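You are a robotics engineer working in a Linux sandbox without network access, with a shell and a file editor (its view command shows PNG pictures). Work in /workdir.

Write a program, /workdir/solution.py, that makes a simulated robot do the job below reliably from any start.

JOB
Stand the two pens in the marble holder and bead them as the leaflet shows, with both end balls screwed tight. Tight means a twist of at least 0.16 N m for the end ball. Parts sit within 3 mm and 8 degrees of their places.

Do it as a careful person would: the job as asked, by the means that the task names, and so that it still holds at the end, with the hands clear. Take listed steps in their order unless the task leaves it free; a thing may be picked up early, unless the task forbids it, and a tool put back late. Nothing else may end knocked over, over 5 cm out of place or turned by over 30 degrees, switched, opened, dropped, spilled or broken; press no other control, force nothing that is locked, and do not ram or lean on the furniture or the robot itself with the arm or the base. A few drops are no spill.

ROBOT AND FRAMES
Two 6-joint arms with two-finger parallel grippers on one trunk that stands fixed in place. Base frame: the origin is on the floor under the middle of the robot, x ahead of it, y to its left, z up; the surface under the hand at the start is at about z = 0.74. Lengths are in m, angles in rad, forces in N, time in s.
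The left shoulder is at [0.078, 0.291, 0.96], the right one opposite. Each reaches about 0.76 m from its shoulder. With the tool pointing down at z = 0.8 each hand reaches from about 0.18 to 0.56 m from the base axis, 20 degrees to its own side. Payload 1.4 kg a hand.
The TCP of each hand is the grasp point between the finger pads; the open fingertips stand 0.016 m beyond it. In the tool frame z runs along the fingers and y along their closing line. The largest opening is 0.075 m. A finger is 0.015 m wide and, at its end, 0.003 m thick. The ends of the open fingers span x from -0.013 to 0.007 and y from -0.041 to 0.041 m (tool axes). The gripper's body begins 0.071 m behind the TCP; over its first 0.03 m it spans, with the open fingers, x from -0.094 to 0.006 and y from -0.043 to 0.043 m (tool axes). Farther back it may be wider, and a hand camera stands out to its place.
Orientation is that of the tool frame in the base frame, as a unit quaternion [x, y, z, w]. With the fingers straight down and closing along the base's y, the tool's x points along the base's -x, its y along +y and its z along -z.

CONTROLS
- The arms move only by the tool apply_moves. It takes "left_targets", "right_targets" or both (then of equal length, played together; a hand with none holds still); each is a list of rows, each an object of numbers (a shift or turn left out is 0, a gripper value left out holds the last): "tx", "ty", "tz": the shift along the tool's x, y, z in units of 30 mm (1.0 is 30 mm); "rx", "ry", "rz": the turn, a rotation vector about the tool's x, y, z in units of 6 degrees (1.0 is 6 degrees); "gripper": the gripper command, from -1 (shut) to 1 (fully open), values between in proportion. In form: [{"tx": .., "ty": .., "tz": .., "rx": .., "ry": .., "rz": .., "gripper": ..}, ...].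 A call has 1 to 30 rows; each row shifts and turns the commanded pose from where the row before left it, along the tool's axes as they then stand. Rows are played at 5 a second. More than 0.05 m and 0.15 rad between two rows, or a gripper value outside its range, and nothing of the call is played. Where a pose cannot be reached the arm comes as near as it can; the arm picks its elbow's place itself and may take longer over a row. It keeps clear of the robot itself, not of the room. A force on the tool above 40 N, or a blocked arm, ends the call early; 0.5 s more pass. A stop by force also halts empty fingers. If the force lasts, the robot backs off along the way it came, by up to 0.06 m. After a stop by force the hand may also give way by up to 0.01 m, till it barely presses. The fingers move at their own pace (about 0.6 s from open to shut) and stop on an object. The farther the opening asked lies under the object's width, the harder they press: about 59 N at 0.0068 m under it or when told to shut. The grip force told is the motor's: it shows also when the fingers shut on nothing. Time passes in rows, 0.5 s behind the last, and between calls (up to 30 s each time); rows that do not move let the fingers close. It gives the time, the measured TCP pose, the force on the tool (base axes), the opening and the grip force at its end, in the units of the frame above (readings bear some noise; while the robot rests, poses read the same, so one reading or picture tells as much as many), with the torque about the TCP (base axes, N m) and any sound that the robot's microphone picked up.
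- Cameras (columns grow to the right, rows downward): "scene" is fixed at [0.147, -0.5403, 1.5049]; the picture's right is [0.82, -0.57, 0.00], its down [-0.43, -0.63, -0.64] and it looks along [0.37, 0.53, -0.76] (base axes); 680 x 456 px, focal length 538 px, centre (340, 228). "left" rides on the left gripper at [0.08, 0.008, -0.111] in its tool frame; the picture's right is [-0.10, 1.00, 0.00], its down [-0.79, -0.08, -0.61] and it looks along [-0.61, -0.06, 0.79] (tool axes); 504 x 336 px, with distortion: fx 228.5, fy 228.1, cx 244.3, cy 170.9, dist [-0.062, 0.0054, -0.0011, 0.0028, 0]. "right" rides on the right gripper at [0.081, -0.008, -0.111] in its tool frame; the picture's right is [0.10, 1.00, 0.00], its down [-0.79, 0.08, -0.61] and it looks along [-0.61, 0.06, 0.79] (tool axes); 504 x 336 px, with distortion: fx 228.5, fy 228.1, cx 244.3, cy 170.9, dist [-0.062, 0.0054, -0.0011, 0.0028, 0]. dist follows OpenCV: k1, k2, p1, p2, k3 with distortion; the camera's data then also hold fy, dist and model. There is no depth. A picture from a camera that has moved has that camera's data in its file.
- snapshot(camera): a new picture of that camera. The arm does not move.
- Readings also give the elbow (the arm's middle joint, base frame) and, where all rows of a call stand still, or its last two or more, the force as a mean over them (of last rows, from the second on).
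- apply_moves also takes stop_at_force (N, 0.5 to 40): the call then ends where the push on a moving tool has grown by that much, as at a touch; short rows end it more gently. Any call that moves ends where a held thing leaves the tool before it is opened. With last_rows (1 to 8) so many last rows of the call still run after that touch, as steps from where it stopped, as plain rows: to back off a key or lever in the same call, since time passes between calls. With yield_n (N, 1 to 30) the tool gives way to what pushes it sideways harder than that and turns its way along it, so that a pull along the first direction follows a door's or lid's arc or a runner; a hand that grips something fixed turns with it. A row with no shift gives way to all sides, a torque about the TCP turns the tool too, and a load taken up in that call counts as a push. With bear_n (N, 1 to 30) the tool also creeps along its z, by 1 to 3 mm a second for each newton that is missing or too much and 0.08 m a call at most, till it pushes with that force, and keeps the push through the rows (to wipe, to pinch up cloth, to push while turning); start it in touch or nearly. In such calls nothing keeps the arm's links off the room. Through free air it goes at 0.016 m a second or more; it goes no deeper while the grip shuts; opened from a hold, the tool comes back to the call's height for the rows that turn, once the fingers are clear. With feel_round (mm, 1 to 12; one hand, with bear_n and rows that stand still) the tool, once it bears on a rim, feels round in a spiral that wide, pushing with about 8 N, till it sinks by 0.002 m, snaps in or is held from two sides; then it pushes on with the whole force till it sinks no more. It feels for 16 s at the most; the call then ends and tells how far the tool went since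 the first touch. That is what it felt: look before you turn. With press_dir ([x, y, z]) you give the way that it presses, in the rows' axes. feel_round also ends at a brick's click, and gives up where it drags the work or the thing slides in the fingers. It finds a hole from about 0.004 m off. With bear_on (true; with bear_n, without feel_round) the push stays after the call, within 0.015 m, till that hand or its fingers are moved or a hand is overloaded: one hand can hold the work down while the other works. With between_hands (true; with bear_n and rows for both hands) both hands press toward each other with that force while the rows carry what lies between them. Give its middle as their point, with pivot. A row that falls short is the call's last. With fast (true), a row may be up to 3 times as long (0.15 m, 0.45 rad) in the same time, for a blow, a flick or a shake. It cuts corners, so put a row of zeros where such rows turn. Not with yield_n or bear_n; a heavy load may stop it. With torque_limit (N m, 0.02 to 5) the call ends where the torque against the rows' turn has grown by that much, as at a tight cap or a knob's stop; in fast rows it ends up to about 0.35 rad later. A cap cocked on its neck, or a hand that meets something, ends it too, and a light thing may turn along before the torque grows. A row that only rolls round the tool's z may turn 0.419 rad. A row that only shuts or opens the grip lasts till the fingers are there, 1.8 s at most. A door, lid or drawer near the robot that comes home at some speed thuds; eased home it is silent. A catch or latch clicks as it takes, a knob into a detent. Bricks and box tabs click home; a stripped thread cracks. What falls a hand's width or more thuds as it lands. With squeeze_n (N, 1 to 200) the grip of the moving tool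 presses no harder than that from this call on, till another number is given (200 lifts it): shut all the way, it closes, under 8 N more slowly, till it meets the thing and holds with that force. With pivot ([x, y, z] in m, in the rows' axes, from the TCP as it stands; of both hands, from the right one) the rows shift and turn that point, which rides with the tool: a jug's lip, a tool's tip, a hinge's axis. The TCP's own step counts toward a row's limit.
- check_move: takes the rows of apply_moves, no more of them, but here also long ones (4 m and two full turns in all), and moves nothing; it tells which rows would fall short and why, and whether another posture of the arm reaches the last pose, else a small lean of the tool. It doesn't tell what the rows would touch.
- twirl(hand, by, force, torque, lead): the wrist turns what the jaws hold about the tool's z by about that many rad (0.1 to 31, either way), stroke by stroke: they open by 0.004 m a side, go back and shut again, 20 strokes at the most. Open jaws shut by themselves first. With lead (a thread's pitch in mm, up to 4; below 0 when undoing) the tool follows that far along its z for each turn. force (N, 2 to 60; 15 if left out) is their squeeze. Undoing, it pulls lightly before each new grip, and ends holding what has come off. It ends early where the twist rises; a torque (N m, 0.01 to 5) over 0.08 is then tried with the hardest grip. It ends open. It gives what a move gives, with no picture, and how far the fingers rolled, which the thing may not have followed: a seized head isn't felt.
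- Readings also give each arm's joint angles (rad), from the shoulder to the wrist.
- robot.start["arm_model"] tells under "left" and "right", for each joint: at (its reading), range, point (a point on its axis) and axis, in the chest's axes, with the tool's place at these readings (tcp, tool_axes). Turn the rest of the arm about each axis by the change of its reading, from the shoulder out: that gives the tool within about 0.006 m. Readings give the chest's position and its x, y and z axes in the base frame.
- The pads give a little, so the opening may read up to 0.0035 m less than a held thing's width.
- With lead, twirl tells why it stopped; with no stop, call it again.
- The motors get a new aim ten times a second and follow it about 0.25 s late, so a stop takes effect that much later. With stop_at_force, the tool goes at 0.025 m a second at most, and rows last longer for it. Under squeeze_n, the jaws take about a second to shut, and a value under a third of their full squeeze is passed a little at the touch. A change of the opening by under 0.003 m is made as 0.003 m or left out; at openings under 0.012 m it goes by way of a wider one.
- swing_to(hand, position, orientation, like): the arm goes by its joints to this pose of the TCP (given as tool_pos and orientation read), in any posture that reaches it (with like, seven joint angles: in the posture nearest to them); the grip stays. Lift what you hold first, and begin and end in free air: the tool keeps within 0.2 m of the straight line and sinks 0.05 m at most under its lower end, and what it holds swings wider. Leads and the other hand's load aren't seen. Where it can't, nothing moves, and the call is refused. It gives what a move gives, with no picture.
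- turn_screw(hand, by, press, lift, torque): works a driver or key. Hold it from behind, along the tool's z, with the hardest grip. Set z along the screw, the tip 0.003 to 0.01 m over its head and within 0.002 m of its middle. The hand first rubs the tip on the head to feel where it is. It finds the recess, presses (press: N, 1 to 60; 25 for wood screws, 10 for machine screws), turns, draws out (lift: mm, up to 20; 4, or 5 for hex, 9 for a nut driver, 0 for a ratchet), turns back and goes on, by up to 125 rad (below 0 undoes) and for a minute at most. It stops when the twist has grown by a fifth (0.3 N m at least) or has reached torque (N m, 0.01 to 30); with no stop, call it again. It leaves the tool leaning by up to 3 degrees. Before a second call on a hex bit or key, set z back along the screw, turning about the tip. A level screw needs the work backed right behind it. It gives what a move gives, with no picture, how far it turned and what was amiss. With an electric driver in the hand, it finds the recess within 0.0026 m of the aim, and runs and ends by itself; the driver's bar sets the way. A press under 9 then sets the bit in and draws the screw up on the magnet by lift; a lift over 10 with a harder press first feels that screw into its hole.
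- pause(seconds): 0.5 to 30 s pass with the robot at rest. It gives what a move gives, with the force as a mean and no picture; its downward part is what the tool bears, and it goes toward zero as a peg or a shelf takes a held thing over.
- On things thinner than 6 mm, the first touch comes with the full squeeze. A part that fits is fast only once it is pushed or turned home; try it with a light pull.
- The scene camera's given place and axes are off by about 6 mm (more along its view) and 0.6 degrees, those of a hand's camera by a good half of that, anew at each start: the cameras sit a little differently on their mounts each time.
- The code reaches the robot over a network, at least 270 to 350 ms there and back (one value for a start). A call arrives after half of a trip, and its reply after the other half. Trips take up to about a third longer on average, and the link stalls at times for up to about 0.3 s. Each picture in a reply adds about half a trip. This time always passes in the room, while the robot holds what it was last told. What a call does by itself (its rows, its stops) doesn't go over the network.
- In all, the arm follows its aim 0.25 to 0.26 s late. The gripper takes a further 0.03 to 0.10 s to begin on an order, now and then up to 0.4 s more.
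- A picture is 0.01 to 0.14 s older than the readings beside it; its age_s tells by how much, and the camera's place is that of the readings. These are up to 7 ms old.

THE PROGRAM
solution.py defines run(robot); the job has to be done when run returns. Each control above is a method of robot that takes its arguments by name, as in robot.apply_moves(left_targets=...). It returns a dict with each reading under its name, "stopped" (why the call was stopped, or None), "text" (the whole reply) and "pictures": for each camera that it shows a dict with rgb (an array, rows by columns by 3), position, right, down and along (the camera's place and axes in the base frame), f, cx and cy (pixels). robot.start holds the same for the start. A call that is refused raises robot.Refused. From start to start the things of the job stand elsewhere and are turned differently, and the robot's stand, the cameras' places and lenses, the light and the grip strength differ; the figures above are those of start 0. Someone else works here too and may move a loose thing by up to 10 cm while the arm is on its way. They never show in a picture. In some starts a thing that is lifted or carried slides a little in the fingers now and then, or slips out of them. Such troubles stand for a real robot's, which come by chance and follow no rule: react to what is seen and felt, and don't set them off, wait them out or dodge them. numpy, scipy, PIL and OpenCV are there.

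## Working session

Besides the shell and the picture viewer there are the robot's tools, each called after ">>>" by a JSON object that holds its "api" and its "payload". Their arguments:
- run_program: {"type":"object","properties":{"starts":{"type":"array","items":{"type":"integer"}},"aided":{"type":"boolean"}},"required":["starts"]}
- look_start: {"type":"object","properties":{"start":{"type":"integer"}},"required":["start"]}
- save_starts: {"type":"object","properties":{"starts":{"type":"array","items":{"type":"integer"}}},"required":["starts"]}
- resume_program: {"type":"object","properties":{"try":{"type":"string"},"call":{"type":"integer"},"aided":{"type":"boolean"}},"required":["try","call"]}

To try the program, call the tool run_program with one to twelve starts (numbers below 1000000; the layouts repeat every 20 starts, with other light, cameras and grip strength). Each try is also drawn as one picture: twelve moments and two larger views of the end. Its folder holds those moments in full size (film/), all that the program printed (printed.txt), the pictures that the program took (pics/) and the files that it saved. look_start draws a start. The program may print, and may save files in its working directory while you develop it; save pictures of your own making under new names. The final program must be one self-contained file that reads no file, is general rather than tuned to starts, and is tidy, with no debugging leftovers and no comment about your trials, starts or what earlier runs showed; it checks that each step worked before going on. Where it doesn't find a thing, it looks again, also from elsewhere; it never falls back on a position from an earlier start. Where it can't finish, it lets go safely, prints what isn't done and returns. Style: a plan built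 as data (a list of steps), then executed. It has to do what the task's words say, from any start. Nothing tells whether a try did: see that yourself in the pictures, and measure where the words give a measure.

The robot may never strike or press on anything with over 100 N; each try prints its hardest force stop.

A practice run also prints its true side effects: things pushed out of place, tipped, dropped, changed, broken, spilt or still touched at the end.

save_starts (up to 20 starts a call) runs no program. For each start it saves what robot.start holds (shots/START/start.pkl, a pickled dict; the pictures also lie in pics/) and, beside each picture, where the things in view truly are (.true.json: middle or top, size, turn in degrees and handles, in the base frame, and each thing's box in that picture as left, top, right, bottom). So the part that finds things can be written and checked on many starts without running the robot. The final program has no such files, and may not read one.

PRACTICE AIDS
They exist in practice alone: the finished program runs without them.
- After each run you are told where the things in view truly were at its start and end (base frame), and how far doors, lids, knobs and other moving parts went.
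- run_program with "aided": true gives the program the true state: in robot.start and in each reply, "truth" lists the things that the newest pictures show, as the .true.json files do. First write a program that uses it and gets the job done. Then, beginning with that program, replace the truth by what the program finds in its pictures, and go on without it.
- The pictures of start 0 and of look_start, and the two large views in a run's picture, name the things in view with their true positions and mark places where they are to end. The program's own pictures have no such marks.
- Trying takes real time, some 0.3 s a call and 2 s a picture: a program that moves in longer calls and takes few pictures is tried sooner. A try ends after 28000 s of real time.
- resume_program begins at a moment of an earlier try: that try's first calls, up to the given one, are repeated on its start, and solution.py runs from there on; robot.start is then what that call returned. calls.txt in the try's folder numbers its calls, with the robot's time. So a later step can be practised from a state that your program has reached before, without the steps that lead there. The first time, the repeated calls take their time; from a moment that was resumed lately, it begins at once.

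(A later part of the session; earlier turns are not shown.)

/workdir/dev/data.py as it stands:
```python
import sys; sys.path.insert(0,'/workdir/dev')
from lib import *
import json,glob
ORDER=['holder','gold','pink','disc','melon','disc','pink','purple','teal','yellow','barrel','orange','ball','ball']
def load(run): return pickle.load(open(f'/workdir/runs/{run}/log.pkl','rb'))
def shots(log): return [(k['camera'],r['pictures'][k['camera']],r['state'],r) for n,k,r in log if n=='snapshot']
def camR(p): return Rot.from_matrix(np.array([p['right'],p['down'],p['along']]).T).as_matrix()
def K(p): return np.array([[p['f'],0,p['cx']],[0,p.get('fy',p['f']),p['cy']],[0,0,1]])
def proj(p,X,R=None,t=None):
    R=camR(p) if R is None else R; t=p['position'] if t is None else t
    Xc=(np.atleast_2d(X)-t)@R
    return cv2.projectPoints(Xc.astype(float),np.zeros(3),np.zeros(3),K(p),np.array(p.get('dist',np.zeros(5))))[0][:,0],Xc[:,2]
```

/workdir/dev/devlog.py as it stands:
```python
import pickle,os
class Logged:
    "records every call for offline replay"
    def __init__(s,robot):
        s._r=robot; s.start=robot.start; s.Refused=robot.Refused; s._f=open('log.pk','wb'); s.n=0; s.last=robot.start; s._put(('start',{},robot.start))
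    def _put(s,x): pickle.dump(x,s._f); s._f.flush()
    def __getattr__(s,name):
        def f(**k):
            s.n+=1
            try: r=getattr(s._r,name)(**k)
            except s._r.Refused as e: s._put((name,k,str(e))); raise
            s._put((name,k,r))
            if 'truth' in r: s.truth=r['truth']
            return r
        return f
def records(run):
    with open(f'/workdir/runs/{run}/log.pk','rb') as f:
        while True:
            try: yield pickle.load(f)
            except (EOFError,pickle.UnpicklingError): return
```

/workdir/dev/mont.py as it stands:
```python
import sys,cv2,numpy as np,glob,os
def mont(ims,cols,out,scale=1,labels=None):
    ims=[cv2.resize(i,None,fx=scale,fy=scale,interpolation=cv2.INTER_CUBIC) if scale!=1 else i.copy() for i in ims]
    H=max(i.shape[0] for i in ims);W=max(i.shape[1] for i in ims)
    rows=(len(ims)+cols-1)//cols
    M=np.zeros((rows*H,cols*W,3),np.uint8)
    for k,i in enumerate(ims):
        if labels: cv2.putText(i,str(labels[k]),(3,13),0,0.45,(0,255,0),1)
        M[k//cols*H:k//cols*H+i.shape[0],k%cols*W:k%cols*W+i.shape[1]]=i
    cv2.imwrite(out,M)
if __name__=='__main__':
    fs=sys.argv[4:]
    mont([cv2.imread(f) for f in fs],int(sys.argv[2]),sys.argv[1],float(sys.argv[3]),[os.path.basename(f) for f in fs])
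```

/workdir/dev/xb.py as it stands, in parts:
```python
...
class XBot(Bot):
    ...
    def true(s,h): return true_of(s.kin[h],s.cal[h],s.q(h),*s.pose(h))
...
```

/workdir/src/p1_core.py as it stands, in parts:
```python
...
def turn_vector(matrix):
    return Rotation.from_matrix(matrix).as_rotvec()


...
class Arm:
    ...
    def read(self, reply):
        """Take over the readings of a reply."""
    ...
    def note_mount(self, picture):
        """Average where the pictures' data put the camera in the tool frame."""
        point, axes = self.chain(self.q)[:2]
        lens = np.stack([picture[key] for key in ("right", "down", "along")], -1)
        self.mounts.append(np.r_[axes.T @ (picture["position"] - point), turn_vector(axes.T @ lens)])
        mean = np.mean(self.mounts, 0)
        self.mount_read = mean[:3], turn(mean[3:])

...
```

>>> {"api": "run_program", "payload": {"starts": [20,21,22,23], "aided": true}}

```text
start 20: the program ran to its end; ended at 70 s after 40 calls; force stops 0; side effects: none; picture: runs/028_start20/film.png
truly, at the start (base frame, m): marble pen holder middle [0.501, -0.004, 0.768], turned 142.0 degrees; beadable pen middle [0.332, -0.058, 0.758], turned -176.0 degrees; round bead middle [0.315, -0.286, 0.748], turned -178.0 degrees; disc bead middle [0.437, 0.17, 0.759], turned -95.0 degrees; melon bead middle [0.517, -0.283, 0.748], turned -86.0 degrees; disc bead middle [0.365, -0.192, 0.759], turned -90.0 degrees; round bead middle [0.452, 0.245, 0.748], turned 104.0 degrees; beadable pen middle [0.385, -0.055, 0.758], turned 4.0 degrees; round bead middle [0.337, 0.236, 0.748], turned -97.0 degrees; hexagon bead middle [0.4, -0.298, 0.748], turned -143.0 degrees; barrel bead middle [0.465, 0.107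, 0.758], turned 9.0 degrees; hexagon bead middle [0.278, -0.036, 0.748], turned -119.0 degrees; end ball middle [0.301, 0.231, 0.749], turned 146.0 degrees; end ball middle [0.464, -0.127, 0.749], turned -136.0 degrees; spare bead middle [0.373, 0.119, 0.763], turned -95.0 degrees; pen rest middle [0.357, -0.028, 0.747], turned -87.0 degrees
truly, at the end (base frame, m): marble pen holder middle [0.501, -0.004, 0.768], turned 142.0 degrees; beadable pen middle [0.332, -0.058, 0.758], turned -176.0 degrees; round bead middle [0.315, -0.286, 0.748], turned -178.0 degrees; disc bead middle [0.437, 0.17, 0.759], turned -95.0 degrees; melon bead middle [0.517, -0.283, 0.748], turned -86.0 degrees; disc bead middle [0.365, -0.192, 0.759], turned -90.0 degrees; round bead middle [0.452, 0.245, 0.748], turned 104.0 degrees; beadable pen middle [0.385, -0.055, 0.758], turned 4.0 degrees; round bead middle [0.337, 0.236, 0.748], turned -97.0 degrees; hexagon bead middle [0.4, -0.298, 0.748], turned -143.0 degrees; barrel bead middle [0.465, 0.107, 0.758], turned 9.0 degrees; hexagon bead middle [0.278, -0.036, 0.748], turned -119.0 degrees; end ball middle [0.301, 0.231, 0.749], turned 146.0 degrees; end ball middle [0.464, -0.127, 0.749], turned -136.0 degrees; letter tile middle [0.332, -0.54, 0.769], turned -90.0 degrees; letter tile middle [0.378, -0.54, 0.769], turned -90.0 degrees

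start 21: the program ran to its end; ended at 69 s after 40 calls; force stops 0; side effects: none; picture: runs/028_start21/film.png
truly, at the start (base frame, m): marble pen holder middle [0.445, 0.016, 0.768], turned 82.0 degrees; beadable pen middle [0.277, 0.068, 0.758], turned 179.0 degrees; round bead middle [0.521, 0.038, 0.748], turned -33.0 degrees; disc bead middle [0.346, 0.259, 0.759], turned -92.0 degrees; melon bead middle [0.229, -0.011, 0.748], turned -112.0 degrees; disc bead middle [0.315, -0.092, 0.759], turned -90.0 degrees; round bead middle [0.233, 0.23, 0.748], turned 178.0 degrees; beadable pen middle [0.331, 0.066, 0.758], turned -1.0 degrees; round bead middle [0.4, 0.167, 0.748], turned 136.0 degrees; hexagon bead middle [0.275, -0.05, 0.748], turned 103.0 degrees; barrel bead middle [0.389, 0.261, 0.758], turned 26.0 degrees; hexagon bead middle [0.497, -0.192, 0.748], turned -109.0 degrees; end ball middle [0.265, 0.329, 0.749], turned 145.0 degrees; end ball middle [0.379, -0.059, 0.747], turned 176.0 degrees; letter tile middle [0.328, -0.44, 0.769], turned -90.0 degrees; letter tile middle [0.282, -0.44, 0.769], turned -90.0 degrees
truly, at the end (base frame, m): marble pen holder middle [0.445, 0.016, 0.768], turned 82.0 degrees; beadable pen middle [0.277, 0.068, 0.758], turned 179.0 degrees; round bead middle [0.521, 0.038, 0.748], turned -33.0 degrees; disc bead middle [0.346, 0.259, 0.759], turned -92.0 degrees; melon bead middle [0.229, -0.011, 0.748], turned -112.0 degrees; disc bead middle [0.315, -0.092, 0.759], turned -90.0 degrees; round bead middle [0.233, 0.23, 0.748], turned 178.0 degrees; beadable pen middle [0.331, 0.066, 0.758], turned -1.0 degrees; round bead middle [0.4, 0.167, 0.748], turned 136.0 degrees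; hexagon bead middle [0.275, -0.05, 0.748], turned 103.0 degrees; barrel bead middle [0.389, 0.261, 0.758], turned 26.0 degrees; hexagon bead middle [0.497, -0.192, 0.748], turned -109.0 degrees; end ball middle [0.265, 0.329, 0.749], turned 145.0 degrees; end ball middle [0.379, -0.059, 0.747], turned 176.0 degrees; letter tile middle [0.282, -0.44, 0.769], turned -90.0 degrees; letter tile middle [0.328, -0.44, 0.769], turned -90.0 degrees

start 22: the program ran to its end; ended at 70 s after 40 calls; force stops 0; side effects: none; picture: runs/028_start22/film.png
truly, at the start (base frame, m): marble pen holder middle [0.446, -0.009, 0.768], turned -56.0 degrees; beadable pen middle [0.213, 0.014, 0.758], turned 173.0 degrees; round bead middle [0.394, -0.191, 0.758], turned 79.0 degrees; disc bead middle [0.299, 0.244, 0.759], turned -89.0 degrees; melon bead middle [0.328, -0.277, 0.748], turned 38.0 degrees; disc bead middle [0.198, -0.154, 0.759], turned -87.0 degrees; round bead middle [0.481, 0.111, 0.748], turned 39.0 degrees; beadable pen middle [0.267, 0.007, 0.758], turned -6.0 degrees; round bead middle [0.203, 0.238, 0.748], turned -104.0 degrees; hexagon bead middle [0.419, -0.273, 0.748], turned 58.0 degrees; barrel bead middle [0.336, 0.119, 0.748], turned -174.0 degrees; hexagon bead middle [0.257, -0.173, 0.758], turned -91.0 degrees; end ball middle [0.416, 0.181, 0.759], turned 121.0 degrees; end ball middle [0.332, -0.084, 0.749], turned 70.0 degrees; bead board middle [0.33, 0.217, 0.751], turned -89.0 degrees; spare bead middle [0.24, 0.187, 0.763], turned -89.0 degrees
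truly, at the end (base frame, m): marble pen holder middle [0.446, -0.009, 0.768], turned -56.0 degrees; beadable pen middle [0.213, 0.014, 0.758], turned 173.0 degrees; round bead middle [0.394, -0.191, 0.758], turned 79.0 degrees; disc bead middle [0.299, 0.244, 0.759], turned -89.0 degrees; melon bead middle [0.328, -0.277, 0.748], turned 38.0 degrees; disc bead middle [0.198, -0.154, 0.759], turned -87.0 degrees; round bead middle [0.481, 0.111, 0.748], turned 39.0 degrees; beadable pen middle [0.267, 0.007, 0.758], turned -6.0 degrees; round bead middle [0.203, 0.238, 0.748], turned -104.0 degrees; hexagon bead middle [0.419, -0.273, 0.748], turned 58.0 degrees; barrel bead middle [0.336, 0.119, 0.748], turned -174.0 degrees; end ball middle [0.332, -0.084, 0.749], turned 70.0 degrees; letter tile middle [0.324, -0.49, 0.769], turned -90.0 degrees; letter tile middle [0.37, -0.49, 0.769], turned -90.0 degrees; tile holder middle [0.325, -0.49, 0.751], turned -90.0 degrees; letter tile middle [0.416, -0.49, 0.769], turned -90.0 degrees

start 23: the program ran to its end; ended at 69 s after 40 calls; force stops 0; side effects: none; picture: runs/028_start23/film.png
truly, at the start (base frame, m): marble pen holder middle [0.544, -0.061, 0.768], turned -172.0 degrees; beadable pen middle [0.34, -0.069, 0.758], turned 179.0 degrees; round bead middle [0.283, -0.168, 0.748], turned -23.0 degrees; disc bead middle [0.425, 0.118, 0.759], turned -90.0 degrees; melon bead middle [0.383, -0.312, 0.758], turned -152.0 degrees; disc bead middle [0.404, -0.278, 0.759], turned -93.0 degrees; round bead middle [0.519, 0.157, 0.748], turned -106.0 degrees; beadable pen middle [0.394, -0.071, 0.758], turned -1.0 degrees; round bead middle [0.306, 0.154, 0.748], turned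 36.0 degrees; hexagon bead middle [0.498, -0.203, 0.748], turned -78.0 degrees; hexagon bead middle [0.401, -0.203, 0.748], turned -103.0 degrees; end ball middle [0.305, 0.076, 0.749], turned 93.0 degrees; end ball middle [0.304, -0.11, 0.749], turned 137.0 degrees; spare bead middle [0.365, 0.062, 0.763], turned -90.0 degrees; pen rest middle [0.368, -0.041, 0.747], turned -92.0 degrees; bead board middle [0.455, 0.09, 0.751], turned -90.0 degrees
truly, at the end (base frame, m): marble pen holder middle [0.544, -0.061, 0.768], turned -172.0 degrees; beadable pen middle [0.34, -0.069, 0.758], turned 179.0 degrees; round bead middle [0.283, -0.168, 0.748], turned -23.0 degrees; melon bead middle [0.383, -0.312, 0.758], turned -152.0 degrees; disc bead middle [0.404, -0.278, 0.759], turned -93.0 degrees; beadable pen middle [0.394, -0.071, 0.758], turned -1.0 degrees; round bead middle [0.306, 0.154, 0.748], turned 36.0 degrees; hexagon bead middle [0.498, -0.203, 0.748], turned -78.0 degrees; hexagon bead middle [0.401, -0.203, 0.748], turned -103.0 degrees; end ball middle [0.305, 0.076, 0.749], turned 93.0 degrees; end ball middle [0.304, -0.11, 0.749], turned 137.0 degrees; letter tile middle [0.332, -0.59, 0.769], turned -90.0 degrees; letter tile middle [0.378, -0.59, 0.769], turned -90.0 degrees; letter tile middle [0.424, -0.59, 0.769], turned -90.0 degrees; bead board middle [0.493, -0.312, 0.751], turned -93.0 degrees; tile holder middle [0.425, -0.59, 0.751], turned -90.0 degrees
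```

```bash
cd /workdir; ls runs/028_start21/pics | grep png | tr '\n' ' '; python3 dev/mont.py tmp/a.png 4 0.9 $(ls runs/028_start21/pics/*.png | grep -v 000_ | head -18); du -sh runs/028_start21
```

```text
000_left.png 000_right.png 000_scene.png 005_left.png 007_left.png 010_left.png 012_left.png 015_left.png 017_left.png 020_left.png 022_left.png 025_left.png 029_right.png 031_right.png 034_right.png 036_right.png 039_right.png 041_right.png 044_right.png 046_right.png 049_right.png 22M	runs/028_start21
```

View /workdir/tmp/a.png

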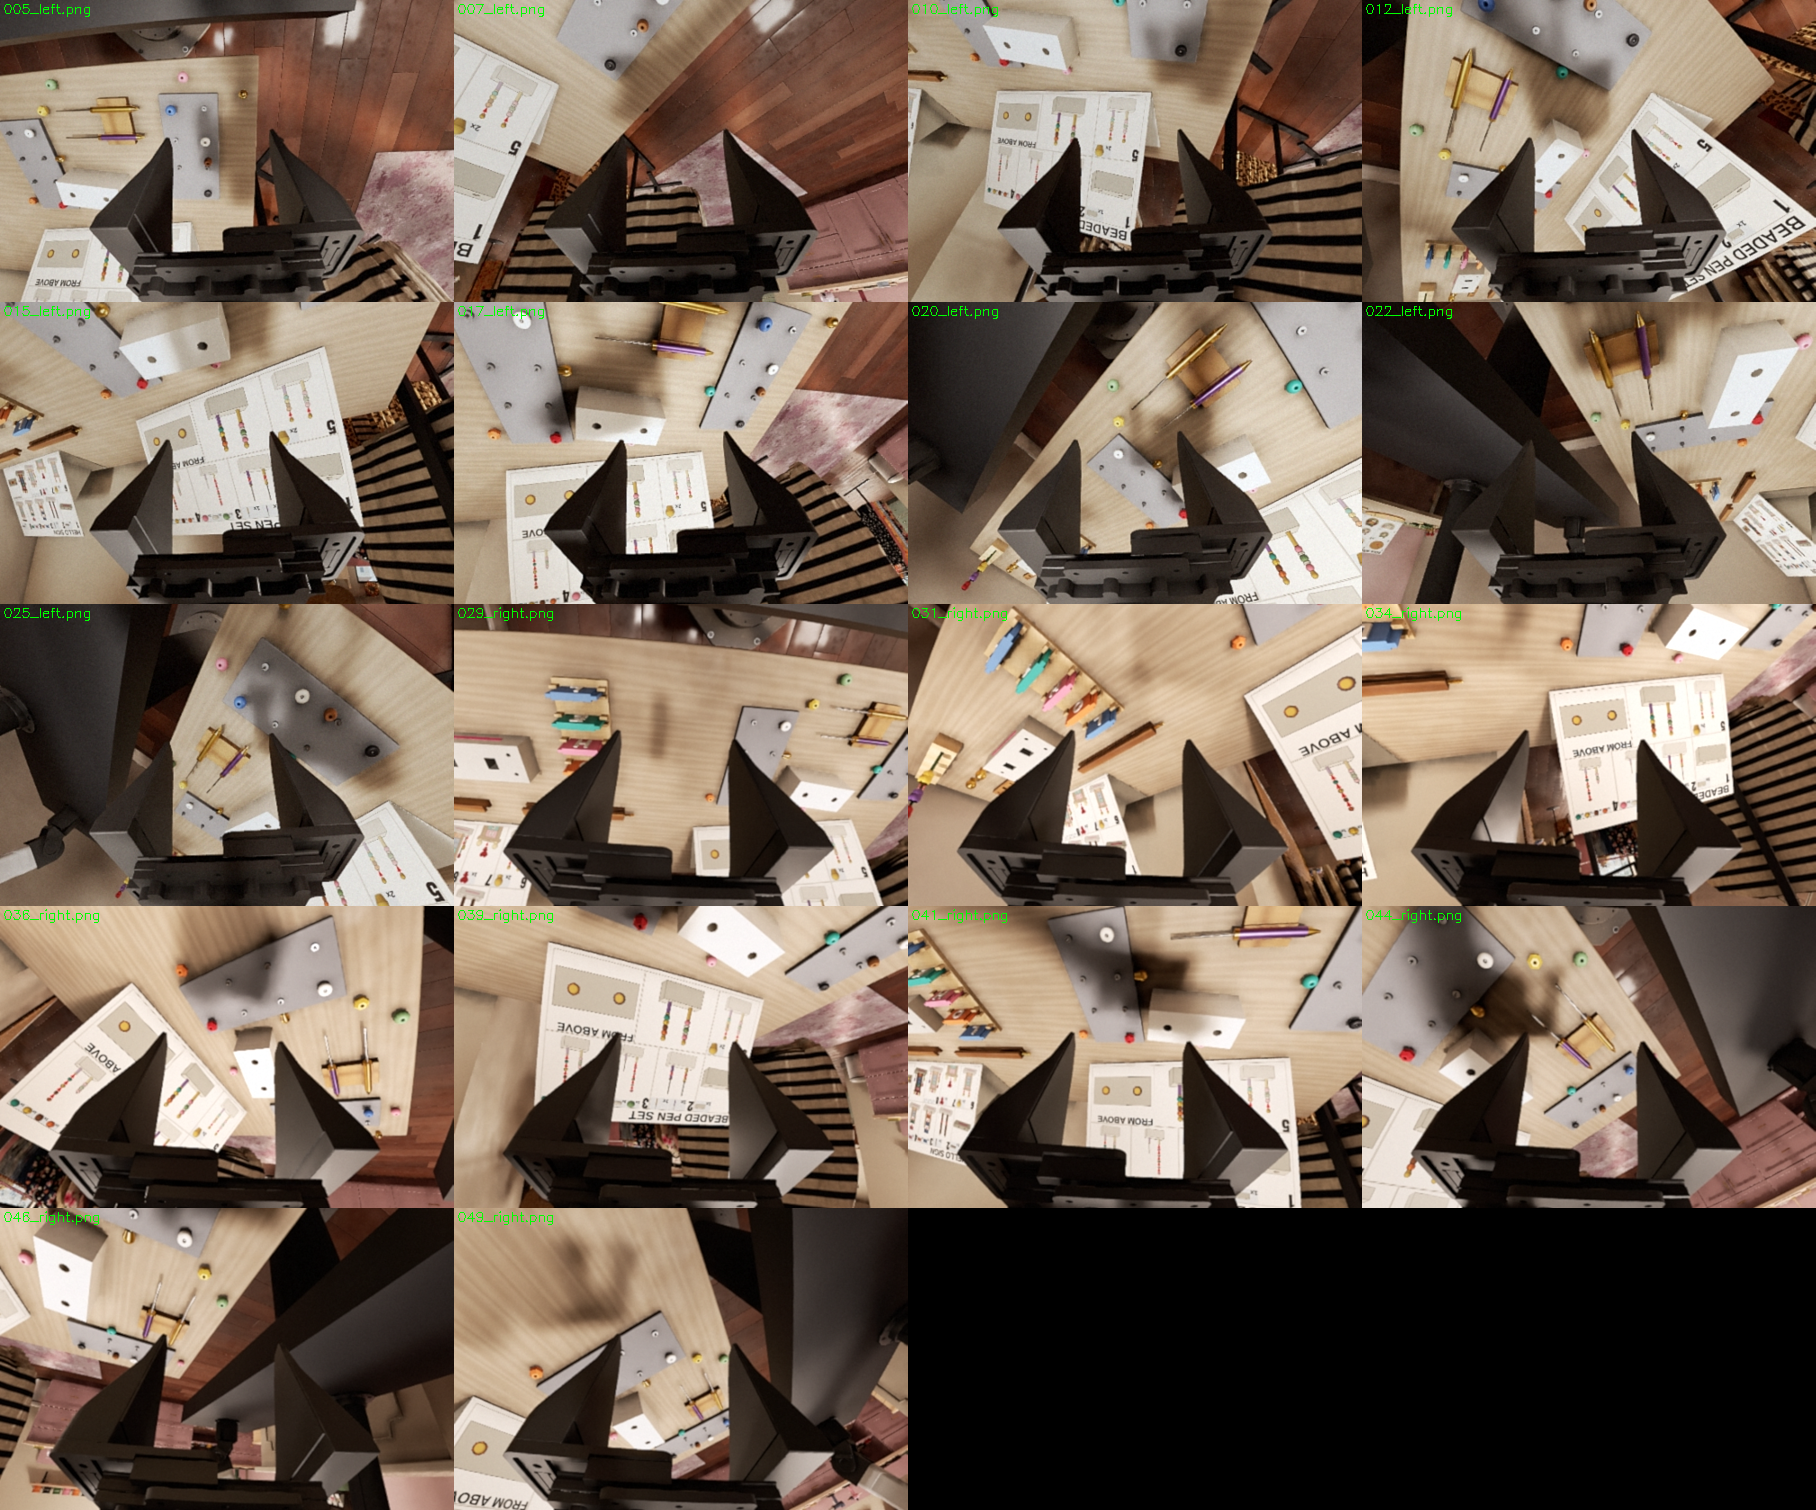

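```bash
cd /workdir; cat dev/tips.py | head -50; python3 - <<'E'
import json,glob
seen={}
for s in (0,1,5):
    for f in glob.glob(f'shots/{s}/**/*.true.json',recursive=True):
        d=json.load(open(f))
        for t in (d if isinstance(d,list) else d.get('things',d)):
            if t['name'] not in seen: seen[t['name']]=1; print(s,{k:v for k,v in t.items() if k not in('box',)})
E
```

```text
from data import *
from xb import CR,CT
from scipy import ndimage as ndi
def tips(pics):
    g=np.array([p['rgb'].astype(np.float32).mean(2) for p in pics]); out=[]
    comp=np.sort(g,0)[-max(1,len(g)//4):].mean(0)
    for x0 in(160,282):
        c=cv2.resize(comp[115:175,x0:x0+50],None,fx=8,fy=8,interpolation=cv2.INTER_CUBIC)
        lo=np.percentile(c,5); hi=np.percentile(c,70)
        l,n=ndi.label(c<(lo+hi)/2); k=np.bincount(l[-1][l[-1]>0]).argmax(); ys,xs=np.nonzero(l==k)
        top=ys.min(); s=ys<top+20
        out.append([(xs[s].mean()+.5)/8-.5+x0,top/8-.5+115])
    return np.array(out)
APEX=np.array([[0.005,-0.039,0.016],[0.005,0.039,0.016]])
if __name__=='__main__':
  for run in['004_start0','004_start7','004_start14']:
    S=shots(load(run))
    for h in('right','left'):
        P=[p for c,p,st,r in S if c==h]
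        print(run,h,tips(P).ravel(),tips(P[:6]).ravel(),tips(P[6:12]).ravel(),'nom',proj(P[0],APEX,CR[h],CT[h])[0].ravel())
0 {'name': 'marble pen holder', 'centre': [0.501, -0.004, 0.768], 'size': [0.13, 0.06, 0.056], 'yaw': 142.0, 'tilt': 0, 'foot_top_z': [0.74, 0.796]}
0 {'name': 'beadable pen', 'centre': [0.332, -0.058, 0.758], 'size': [0.011, 0.011, 0.162], 'yaw': -176.0, 'tilt': 90, 'foot_top_z': [0.751, 0.764]}
0 {'name': 'round bead', 'centre': [0.315, -0.286, 0.748], 'size': [0.018, 0.018, 0.016], 'yaw': -178.0, 'tilt': 0, 'foot_top_z': [0.74, 0.756]}
0 {'name': 'disc bead', 'centre': [0.437, 0.17, 0.759], 'size': [0.017, 0.017, 0.008], 'yaw': -95.0, 'tilt': 0, 'foot_top_z': [0.755, 0.763]}
0 {'name': 'melon bead', 'centre': [0.517, -0.283, 0.748], 'size': [0.02, 0.02, 0.016], 'yaw': -86.0, 'tilt': 0, 'foot_top_z': [0.74, 0.756]}
0 {'name': 'hexagon bead', 'centre': [0.4, -0.298, 0.748], 'size': [0.02, 0.02, 0.016], 'yaw': -143.0, 'tilt': 0, 'foot_top_z': [0.74, 0.756]}
0 {'name': 'barrel bead', 'centre': [0.465, 0.107, 0.758], 'size': [0.016, 0.016, 0.016], 'yaw': 9.0, 'tilt': 0, 'foot_top_z': [0.75, 0.766]}
0 {'name': 'end ball', 'centre': [0.301, 0.231, 0.749], 'size': [0.015, 0.015, 0.018], 'yaw': 146.0, 'tilt': 0, 'foot_top_z': [0.74, 0.758]}
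0 {'name': 'pen rest', 'centre': [0.357, -0.028, 0.747], 'size': [0.056, 0.09, 0.015], 'yaw': -87.0, 'tilt': 0, 'foot_top_z': [0.74, 0.755]}
0 {'name': 'spare bead', 'centre': [0.373, 0.119, 0.763], 'size': [0.018, 0.018, 0.016], 'yaw': -95.0, 'tilt': 0, 'foot_top_z': [0.755, 0.771]}
1 {'name': 'letter tile', 'centre': [0.328, -0.44, 0.769], 'size': [0.074, 0.014, 0.038], 'yaw': -90.0, 'tilt': 0, 'foot_top_z': [0.75, 0.788]}
5 {'name': 'bead board', 'centre': [0.457, -0.121, 0.751], 'size': [0.104, 0.23, 0.022], 'yaw': -91.0, 'tilt': 0, 'foot_top_z': [0.74, 0.761]}
```

```bash
cd /workdir; python3 - <<'E'
import sys; sys.path[:0]=['dev','src']
from devlog import *; import numpy as np,cv2
from mont import mont
out=[]
for cam in('left','right'):
    ims=[r['pictures'][cam]['rgb'] for n,k,r in records('028_start22') if n=='snapshot' and k['camera']==cam]
    m=np.percentile(np.array(ims),70,axis=0); m=(255*(m/255)**0.6).astype(np.uint8)
    out.append(m[110:,30:470,::-1])
mont(out,1,'tmp/a.png',3)
E
```

```text
(no output)
```

View /workdir/tmp/a.png

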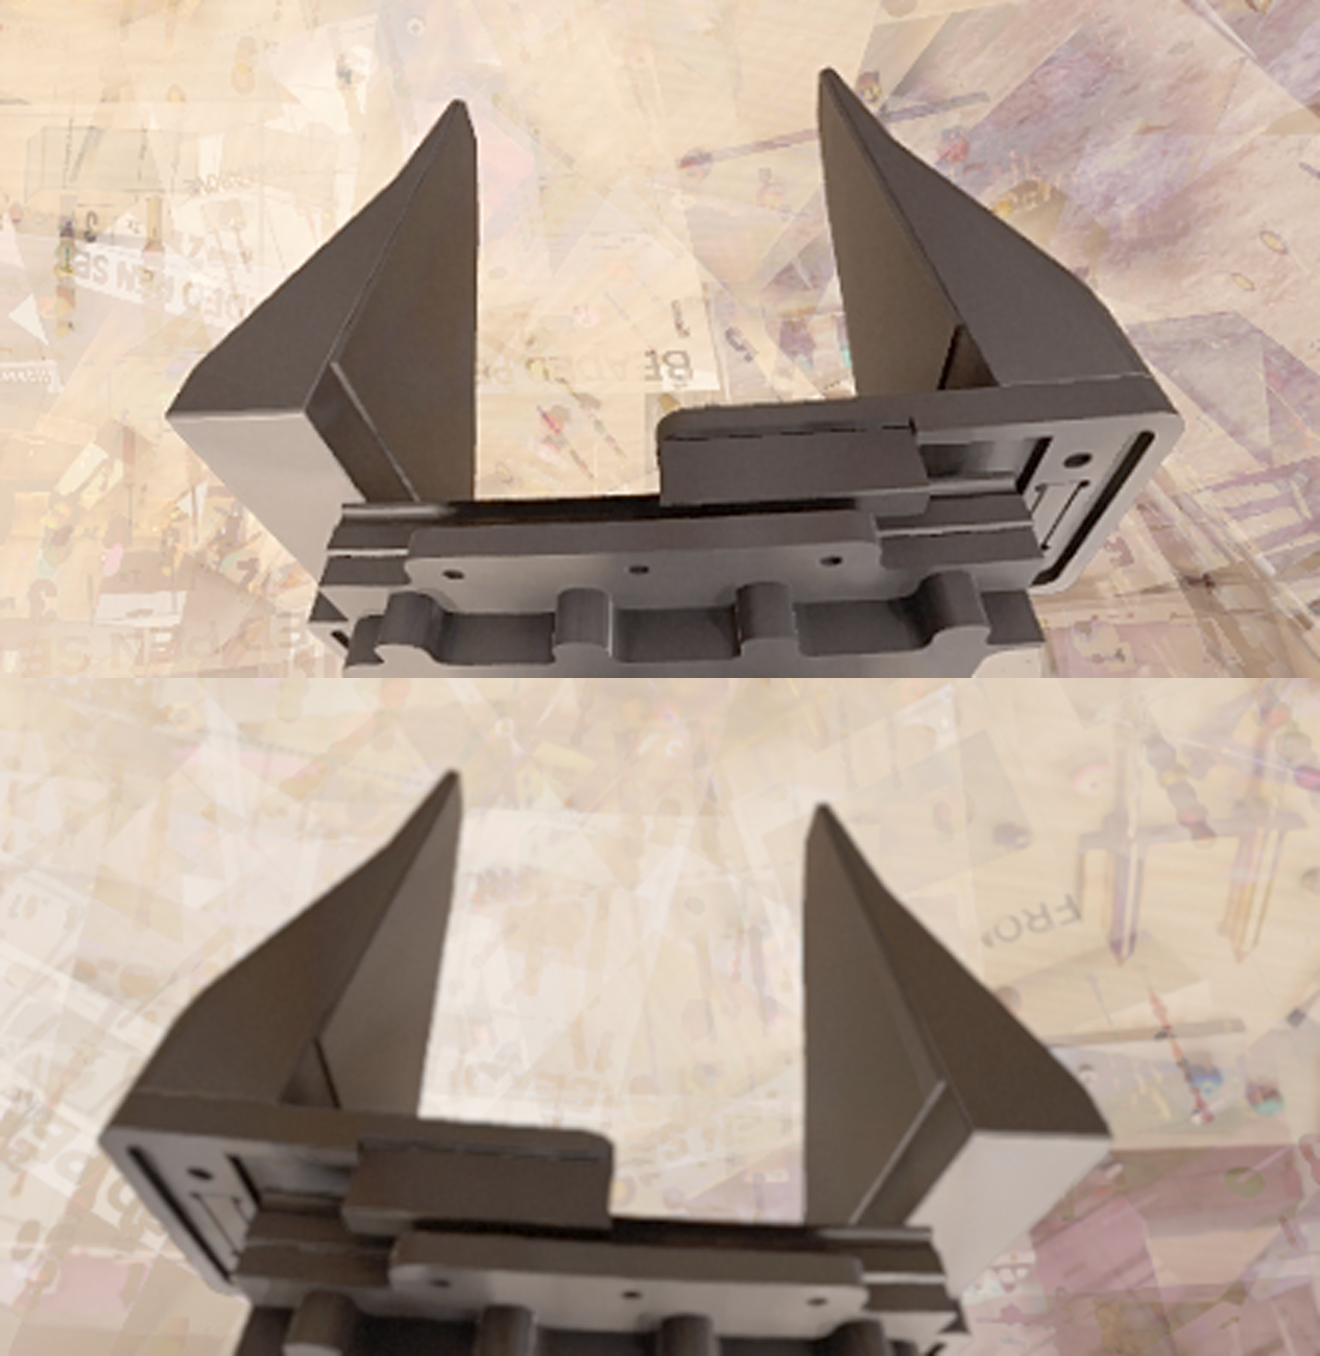

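```bash
cd /workdir; cat > dev/fing.py <<'E'
import sys; sys.path[:0]=['/workdir/dev','/workdir/src']
from devlog import *; from p1_core import *
from scipy import ndimage as ndi
import glob,os
def comp(run,cam):
    R=list(records(run)); st=R[0][2]; a=Arm(cam,st); P=[]
    for n,k,r in R[1:]:
        if n=='apply_moves': a.read(r)
        if n=='snapshot' and k['camera']==cam: a.note_mount(r['pictures'][cam]); P.append(r['pictures'][cam])
    return np.percentile(np.array([p['rgb'].mean(2) for p in P]),70,axis=0),a,P[0]
if __name__=='__main__':
  for run in sorted(os.path.basename(d) for d in glob.glob('runs/028*')):
    for cam in('left','right'):
        g,a,p=comp(run,cam); m,L=a.mount_read; M=np.array(a.mounts)
        print(run,cam,(m*1e3).round(1),turn_vector(L).round(4),'sd',(M.std(0)*1e3).round(2),p['f'],p['cx'],p['cy'])
        big=cv2.resize(g.astype(np.float32),None,fx=4,fy=4,interpolation=cv2.INTER_CUBIC)
        l,n=ndi.label(big<125); k=l[320*4,250*4]
        c=max(cv2.findContours((l==k).astype(np.uint8),0,1)[0],key=len); c=cv2.approxPolyDP(c,3,True)[:,0]; c=(c+.5)/4-.5
        c=c[c[:,1]<262]
        K=np.array([[p['f'],0,p['cx']],[0,p['fy'],p['cy']],[0,0,1]]); d=np.c_[cv2.undistortPoints(c[:,None].astype(float),K,np.array(p['dist']))[:,0],np.ones(len(c))]@L.T
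        if run.endswith('22'):
          for cc,dd in zip(c,d):
            A=m+dd*(0.006-m[0])/dd[0]; B=m+dd*(np.sign(A[1])*0.0375-m[1])/dd[1]
            print('   ',cc.round(1),(A*1e3).round(1),(B*1e3).round(1))
        else: print('   ',[c[s][np.argmin(c[s][:,1])].round(1) for s in(c[:,0]<245,c[:,0]>245)])
E
python3 dev/fing.py
```

```text
028_start20 left [  80.4    8.4 -111.8] [-0.4958 -0.5463  1.5995] sd [0.5  0.46 0.25 1.71 1.18 1.25] 228.5 244.3 170.9
    [array([186.6, 150.9]), array([318.6, 125.9])]
028_start20 right [  79.6   -8.3 -111.4] [-0.5333 -0.4822  1.4147] sd [0.53 0.48 0.24 1.83 1.17 0.97] 228.5 244.3 170.9
    [array([184.9, 140.1]), array([496.6,  21.6])]
028_start21 left [  79.8    7.5 -111.8] [-0.4975 -0.5477  1.6014] sd [0.32 0.37 0.3  0.61 2.05 0.74] 228.5 244.3 170.9
    [array([184.4, 152.4]), array([302.6, 142.9])]
028_start21 right [  81.    -7.8 -111.5] [-0.5342 -0.4849  1.4159] sd [0.54 0.71 0.35 1.61 1.38 0.89] 228.5 244.3 170.9
    [array([181.1, 139.4]), array([313.6, 150.4])]
028_start22 left [  80.6    8.2 -111.6] [-0.4956 -0.5483  1.6012] sd [0.28 0.37 0.18 0.87 0.97 0.68] 228.5 244.3 170.9
    [424.1 249.9] [  6.   63.9 -68. ] [ 41.4  37.5 -88.7]
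    [405.6 221.4] [  6.   64.1 -55.1] [ 41.5  37.5 -82. ]
    [390.9 203.1] [  6.   63.2 -45. ] [ 40.9  37.5 -76.2]
    [392.4 198.1] [  6.   65.3 -42.2] [ 42.3  37.5 -76. ]
    [387.4 200.1] [  6.   62.6 -43.2] [ 40.4  37.5 -74.8]
    [363.1 182.4] [  6.   57.1 -30.7] [ 35.9  37.5 -63.2]
    [361.1 178.6] [  6.   57.3 -28. ] [ 36.1  37.5 -61.7]
    [359.4 179.4] [  6.   56.3 -28.4] [ 35.1  37.5 -60.9]
    [326.4 154.4] [ 6.  46.9 -5.4] [ 24.1  37.5 -31.1]
    [324.6 151.6] [ 6.  46.7 -2.6] [ 23.8  37.5 -28.5]
    [325.4 150.4] [ 6.  47.4 -1.4] [ 24.9  37.5 -29.2]
    [330.4 149.1] [ 6.  50.5 -0.5] [ 29.   37.5 -34.7]
    [330.1 148.1] [ 6.  50.7  0.6] [ 29.2  37.5 -34.3]
    [331.6 147.4] [ 6.  51.8  1.2] [ 30.4  37.5 -35.7]
    [334.1 148.9] [ 6.  52.7 -0.5] [ 31.5  37.5 -38.4]
    [341.9 146.9] [ 6.  57.6  0.9] [ 36.4  37.5 -44.9]
    [341.9 145.4] [ 6.  58.1  2.5] [ 36.8  37.5 -44.6]
    [345.4 146.1] [ 6.  59.8  1.4] [ 38.2  37.5 -47.4]
    [348.1 144.6] [ 6.  61.9  2.8] [ 39.9  37.5 -49.2]
    [348.9 142.4] [ 6.  63.2  5.2] [ 40.8  37.5 -49.4]
    [350.4 142.4] [ 6. 64.  5.] [ 41.5  37.5 -50.4]
    [347.4 142.1] [ 6.  62.4  5.6] [ 40.3  37.5 -48.3]
    [345.9 144.6] [ 6.  60.6  3. ] [ 38.9  37.5 -47.6]
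    [344.1 142.6] [ 6.  60.4  5.3] [ 38.7  37.5 -46. ]
    [337.1 141.1] [ 6.  57.   7.6] [ 35.8  37.5 -40. ]
    [335.6 142.6] [ 6.  55.6  6. ] [ 34.5  37.5 -38.9]
    [338.4 143.1] [ 6.  57.   5.2] [ 35.8  37.5 -41.4]
    [338.4 144.9] [ 6.  56.4  3.3] [ 35.2  37.5 -41.7]
    [325.6 146.6] [ 6.  48.7  2.5] [ 26.6  37.5 -28.9]
    [324.4 143.9] [ 6.  48.8  5.6] [ 26.7  37.5 -26.9]
    [321.1 147.9] [ 6.  45.8  1.6] [ 22.4  37.5 -23.3]
    [316.1 141.6] [ 6.  44.7  8.9] [ 20.7  37.5 -14.8]
    [318.9 139.1] [ 6.  47.  11.6] [ 24.3  37.5 -18.6]
    [320.4 141.9] [ 6.  47.1  8.2] [ 24.4  37.5 -21.3]
    [318.6 143.1] [ 6.  45.7  7. ] [ 22.3  37.5 -18.9]
    [320.9 143.9] [ 6.  46.8  5.9] [ 23.9  37.5 -22.3]
    [322.1 142.9] [ 6.  47.8  7. ] [ 25.4  37.5 -23.8]
    [323.1 139.1] [ 6.  49.5 11.2] [ 27.7  37.5 -24.5]
    [322.1 140.9] [ 6.  48.4  9.2] [ 26.2  37.5 -23.5]
    [320.9 140.9] [ 6.  47.7  9.4] [ 25.2  37.5 -21.8]
    [320.1 138.1] [ 6.  48.1 12.7] [ 25.8  37.5 -20.3]
    [322.4 137.9] [ 6.  49.5 12.7] [ 27.7  37.5 -23.4]
    [322.4 133.6] [ 6.  50.9 18. ] [ 29.4  37.5 -22.7]
    [316.4 134.6] [ 6.  46.9 17.3] [ 24.1  37.5 -14. ]
    [314.4 140.1] [ 6.  44.1 10.8] [ 19.7  37.5 -11.6]
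    [305.9 131.9] [ 6.  41.2 22. ] [14.4 37.5  6.9]
    [302.4 134.4] [ 6.  38.4 19.1] [ 8.1 37.5 15.4]
    [301.9 153.4] [ 6.  33.8 -2.5] [-4.9 37.5 13.4]
    [304.6 176.9] [  6.   31.  -23.4] [-15.2  37.5   1.6]
    [310.4 209.1] [  6.   29.1 -45. ] [-24.1  37.5 -18.1]
    [310.1 218.1] [  6.   27.9 -49.9] [-30.4  37.5 -19.8]
    [311.4 219.4] [  6.   28.2 -50.6] [-28.4  37.5 -22.4]
    [314.6 237.4] [  6.   27.5 -59.3] [-32.5  37.5 -32.3]
    [314.1 241.6] [  6.   26.9 -61.2] [-36.2  37.5 -32.6]
    [304.1 240.6] [  6.   23.3 -60.5] [-63.7  37.5 -12.7]
    [304.6 242.4] [  6.   23.4 -61.2] [-63.4  37.5 -14.4]
    [289.4 242.9] [  6.   17.7 -61. ] [-148.2   37.5   43.5]
    [273.6 244.6] [  6.   11.8 -61.4] [-519.9   37.5  292.8]
    [266.9 243.9] [  6.    9.3 -60.9] [-1812.6    37.5  1176. ]
    [253.1 246.4] [  6.    4.1 -61.6] [ 619.6   37.5 -472.8]
    [249.4 249.6] [  6.    2.7 -62.9] [ 478.8   37.5 -371.4]
    [247.9 253.1] [  6.    2.1 -64.4] [ 440.9   37.5 -339.8]
    [188.4 155.9] [  6.  -33.9   4.7] [ -0.4 -37.5  14.6]
    [184.9 144.1] [  6.  -39.3  19.6] [  8.9 -37.5  14.5]
    [181.4 142.6] [  6.  -42.3  22. ] [ 13.1 -37.5   9.3]
    [161.4 168.9] [  6.  -47.9  -6.8] [ 19.8 -37.5 -26.2]
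    [ 94.6 231.6] [  6.  -66.4 -50.8] [ 34.9 -37.5 -74.4]
    [ 84.6 247.6] [  6.  -66.6 -59.1] [ 35.  -37.5 -79.5]
    [ 86.1 249.4] [  6.  -65.4 -60. ] [ 34.3 -37.5 -79.6]
    [130.1 246.9] [  6.  -45.8 -59.4] [ 17.4 -37.5 -67.4]
    [414.6 256.4] [  6.   59.3 -70.1] [ 37.8  37.5 -87.8]
    [414.9 253.4] [  6.  60. -69.] [ 38.4  37.5 -87.5]
    [415.9 253.6] [  6.   60.3 -69.2] [ 38.7  37.5 -87.7]
    [416.4 256.1] [  6.   60.  -70.1] [ 38.4  37.5 -88.1]
    [418.1 255.4] [  6.   60.7 -69.9] [ 39.   37.5 -88.3]
    [420.9 257.1] [  6.   61.2 -70.6] [ 39.4  37.5 -89. ]
    [424.1 252.9] [  6.   63.2 -69.2] [ 40.9  37.5 -89. ]
028_start22 right [  79.8   -7.8 -111.1] [-0.5332 -0.4844  1.4152] sd [0.3  0.44 0.35 0.88 1.11 0.6 ] 228.5 244.3 170.9
    [401.1 261.6] [  6.   60.2 -65.3] [ 30.7  37.5 -80.6]
    [399.6 257.4] [  6.   60.6 -63.4] [ 30.9  37.5 -79.5]
    [391.4 244.6] [  6.   60.1 -57.5] [ 30.6  37.5 -75.4]
    [380.4 234.1] [  6.   57.7 -52.3] [ 28.8  37.5 -70.5]
    [381.1 232.4] [  6.   58.5 -51.4] [ 29.4  37.5 -70.3]
    [385.6 231.9] [  6.   60.8 -51. ] [ 31.1  37.5 -71.4]
    [378.4 231.1] [  6.   57.5 -50.7] [ 28.6  37.5 -69.3]
    [375.4 229.1] [  6.   56.6 -49.7] [ 27.9  37.5 -67.9]
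    [367.1 220.4] [  6.   54.9 -44.9] [ 26.5  37.5 -63.3]
    [365.9 217.9] [  6.   54.9 -43.4] [ 26.5  37.5 -62.2]
    [367.6 214.4] [  6.   56.7 -41.2] [ 28.   37.5 -62. ]
    [366.9 213.1] [  6.   56.7 -40.4] [ 28.   37.5 -61.5]
    [363.6 212.6] [  6.   55.2 -40.2] [ 26.7  37.5 -60.1]
    [360.9 213.6] [  6.   53.5 -41. ] [ 25.3  37.5 -59.3]
    [356.9 211.1] [  6.   52.1 -39.5] [ 24.   37.5 -57. ]
    [323.6 177.4] [  6.   42.6 -15.7] [ 13.5  37.5 -25.4]
    [306.6 152.6] [ 6.  38.4  8.2] [ 7.4 37.5  5.9]
    [304.4 151.1] [ 6.  37.3  9.7] [ 5.6 37.5 10.4]
    [302.1 151.6] [ 6.  35.6  8.9] [ 2.8 37.5 14. ]
    [297.9 163.4] [ 6.  30.4 -4.4] [-7.7 37.5 15.4]
    [297.6 251.4] [  6.   19.5 -62.4] [-42.6  37.5 -30.4]
    [229.9 261.1] [  6.   -5.7 -67.9] [1135.9  -37.5 -730.2]
    [215.9 258.9] [  6.  -10.7 -67.3] [-679.6  -37.5  339.6]
    [169.9 255.9] [  6.  -26.8 -67.4] [-35.5 -37.5 -42.7]
    [168.9 253.4] [  6.  -27.4 -66.4] [-32.1 -37.5 -43.3]
    [180.9 180.9] [  6.  -31.5 -27.2] [-12.7 -37.5  -6. ]
    [183.9 154.4] [  6.  -34.8  -4.5] [ -1.4 -37.5   6.2]
    [182.9 141.4] [  6.  -38.3   9.3] [  7.9 -37.5   6.1]
    [179.1 140.1] [  6.  -40.8  10.4] [ 13.5 -37.5  -1.9]
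    [157.9 165.1] [  6.  -45.9 -16.2] [ 22.3 -37.5 -37.2]
    [ 93.4 216.1] [  6.  -61.2 -52.7] [ 38.8 -37.5 -78.6]
    [ 87.1 223.4] [  6.  -61.8 -56.4] [ 39.2 -37.5 -81.1]
    [ 74.1 242.9] [  6.  -62.  -65.4] [ 39.3 -37.5 -86. ]
028_start23 left [  79.9    8.3 -111.7] [-0.4961 -0.5482  1.6019] sd [0.48 0.35 0.29 1.26 0.87 0.65] 228.5 244.3 170.9
    [array([163.9,  -0.4]), array([ 5.034e+02, -4.000e-01])]
028_start23 right [  80.3   -8.6 -111.4] [-0.5332 -0.4853  1.4158] sd [0.54 0.34 0.24 0.7  1.17 0.74] 228.5 244.3 170.9
    [array([182.4, 132.6]), array([ 5.034e+02, -4.000e-01])]
```

```bash
cd /workdir; ls runs/014_start15/pics runs/018_start15/pics runs/017_start15/pics runs/016_start15/pics| grep png | tr '\n' ' '; python3 dev/mont.py tmp/a.png 3 1.2 $(ls runs/018_start15/pics/*.png | tail -6) $(ls runs/023_start15/pics/*.png | tail -3)
```

```text
088_left.png 090_left.png 092_left.png 097_left.png 100_right.png 117_right.png 129_left.png 181_left.png 182_left.png 195_right.png 197_right.png 199_right.png 200_left.png 
```

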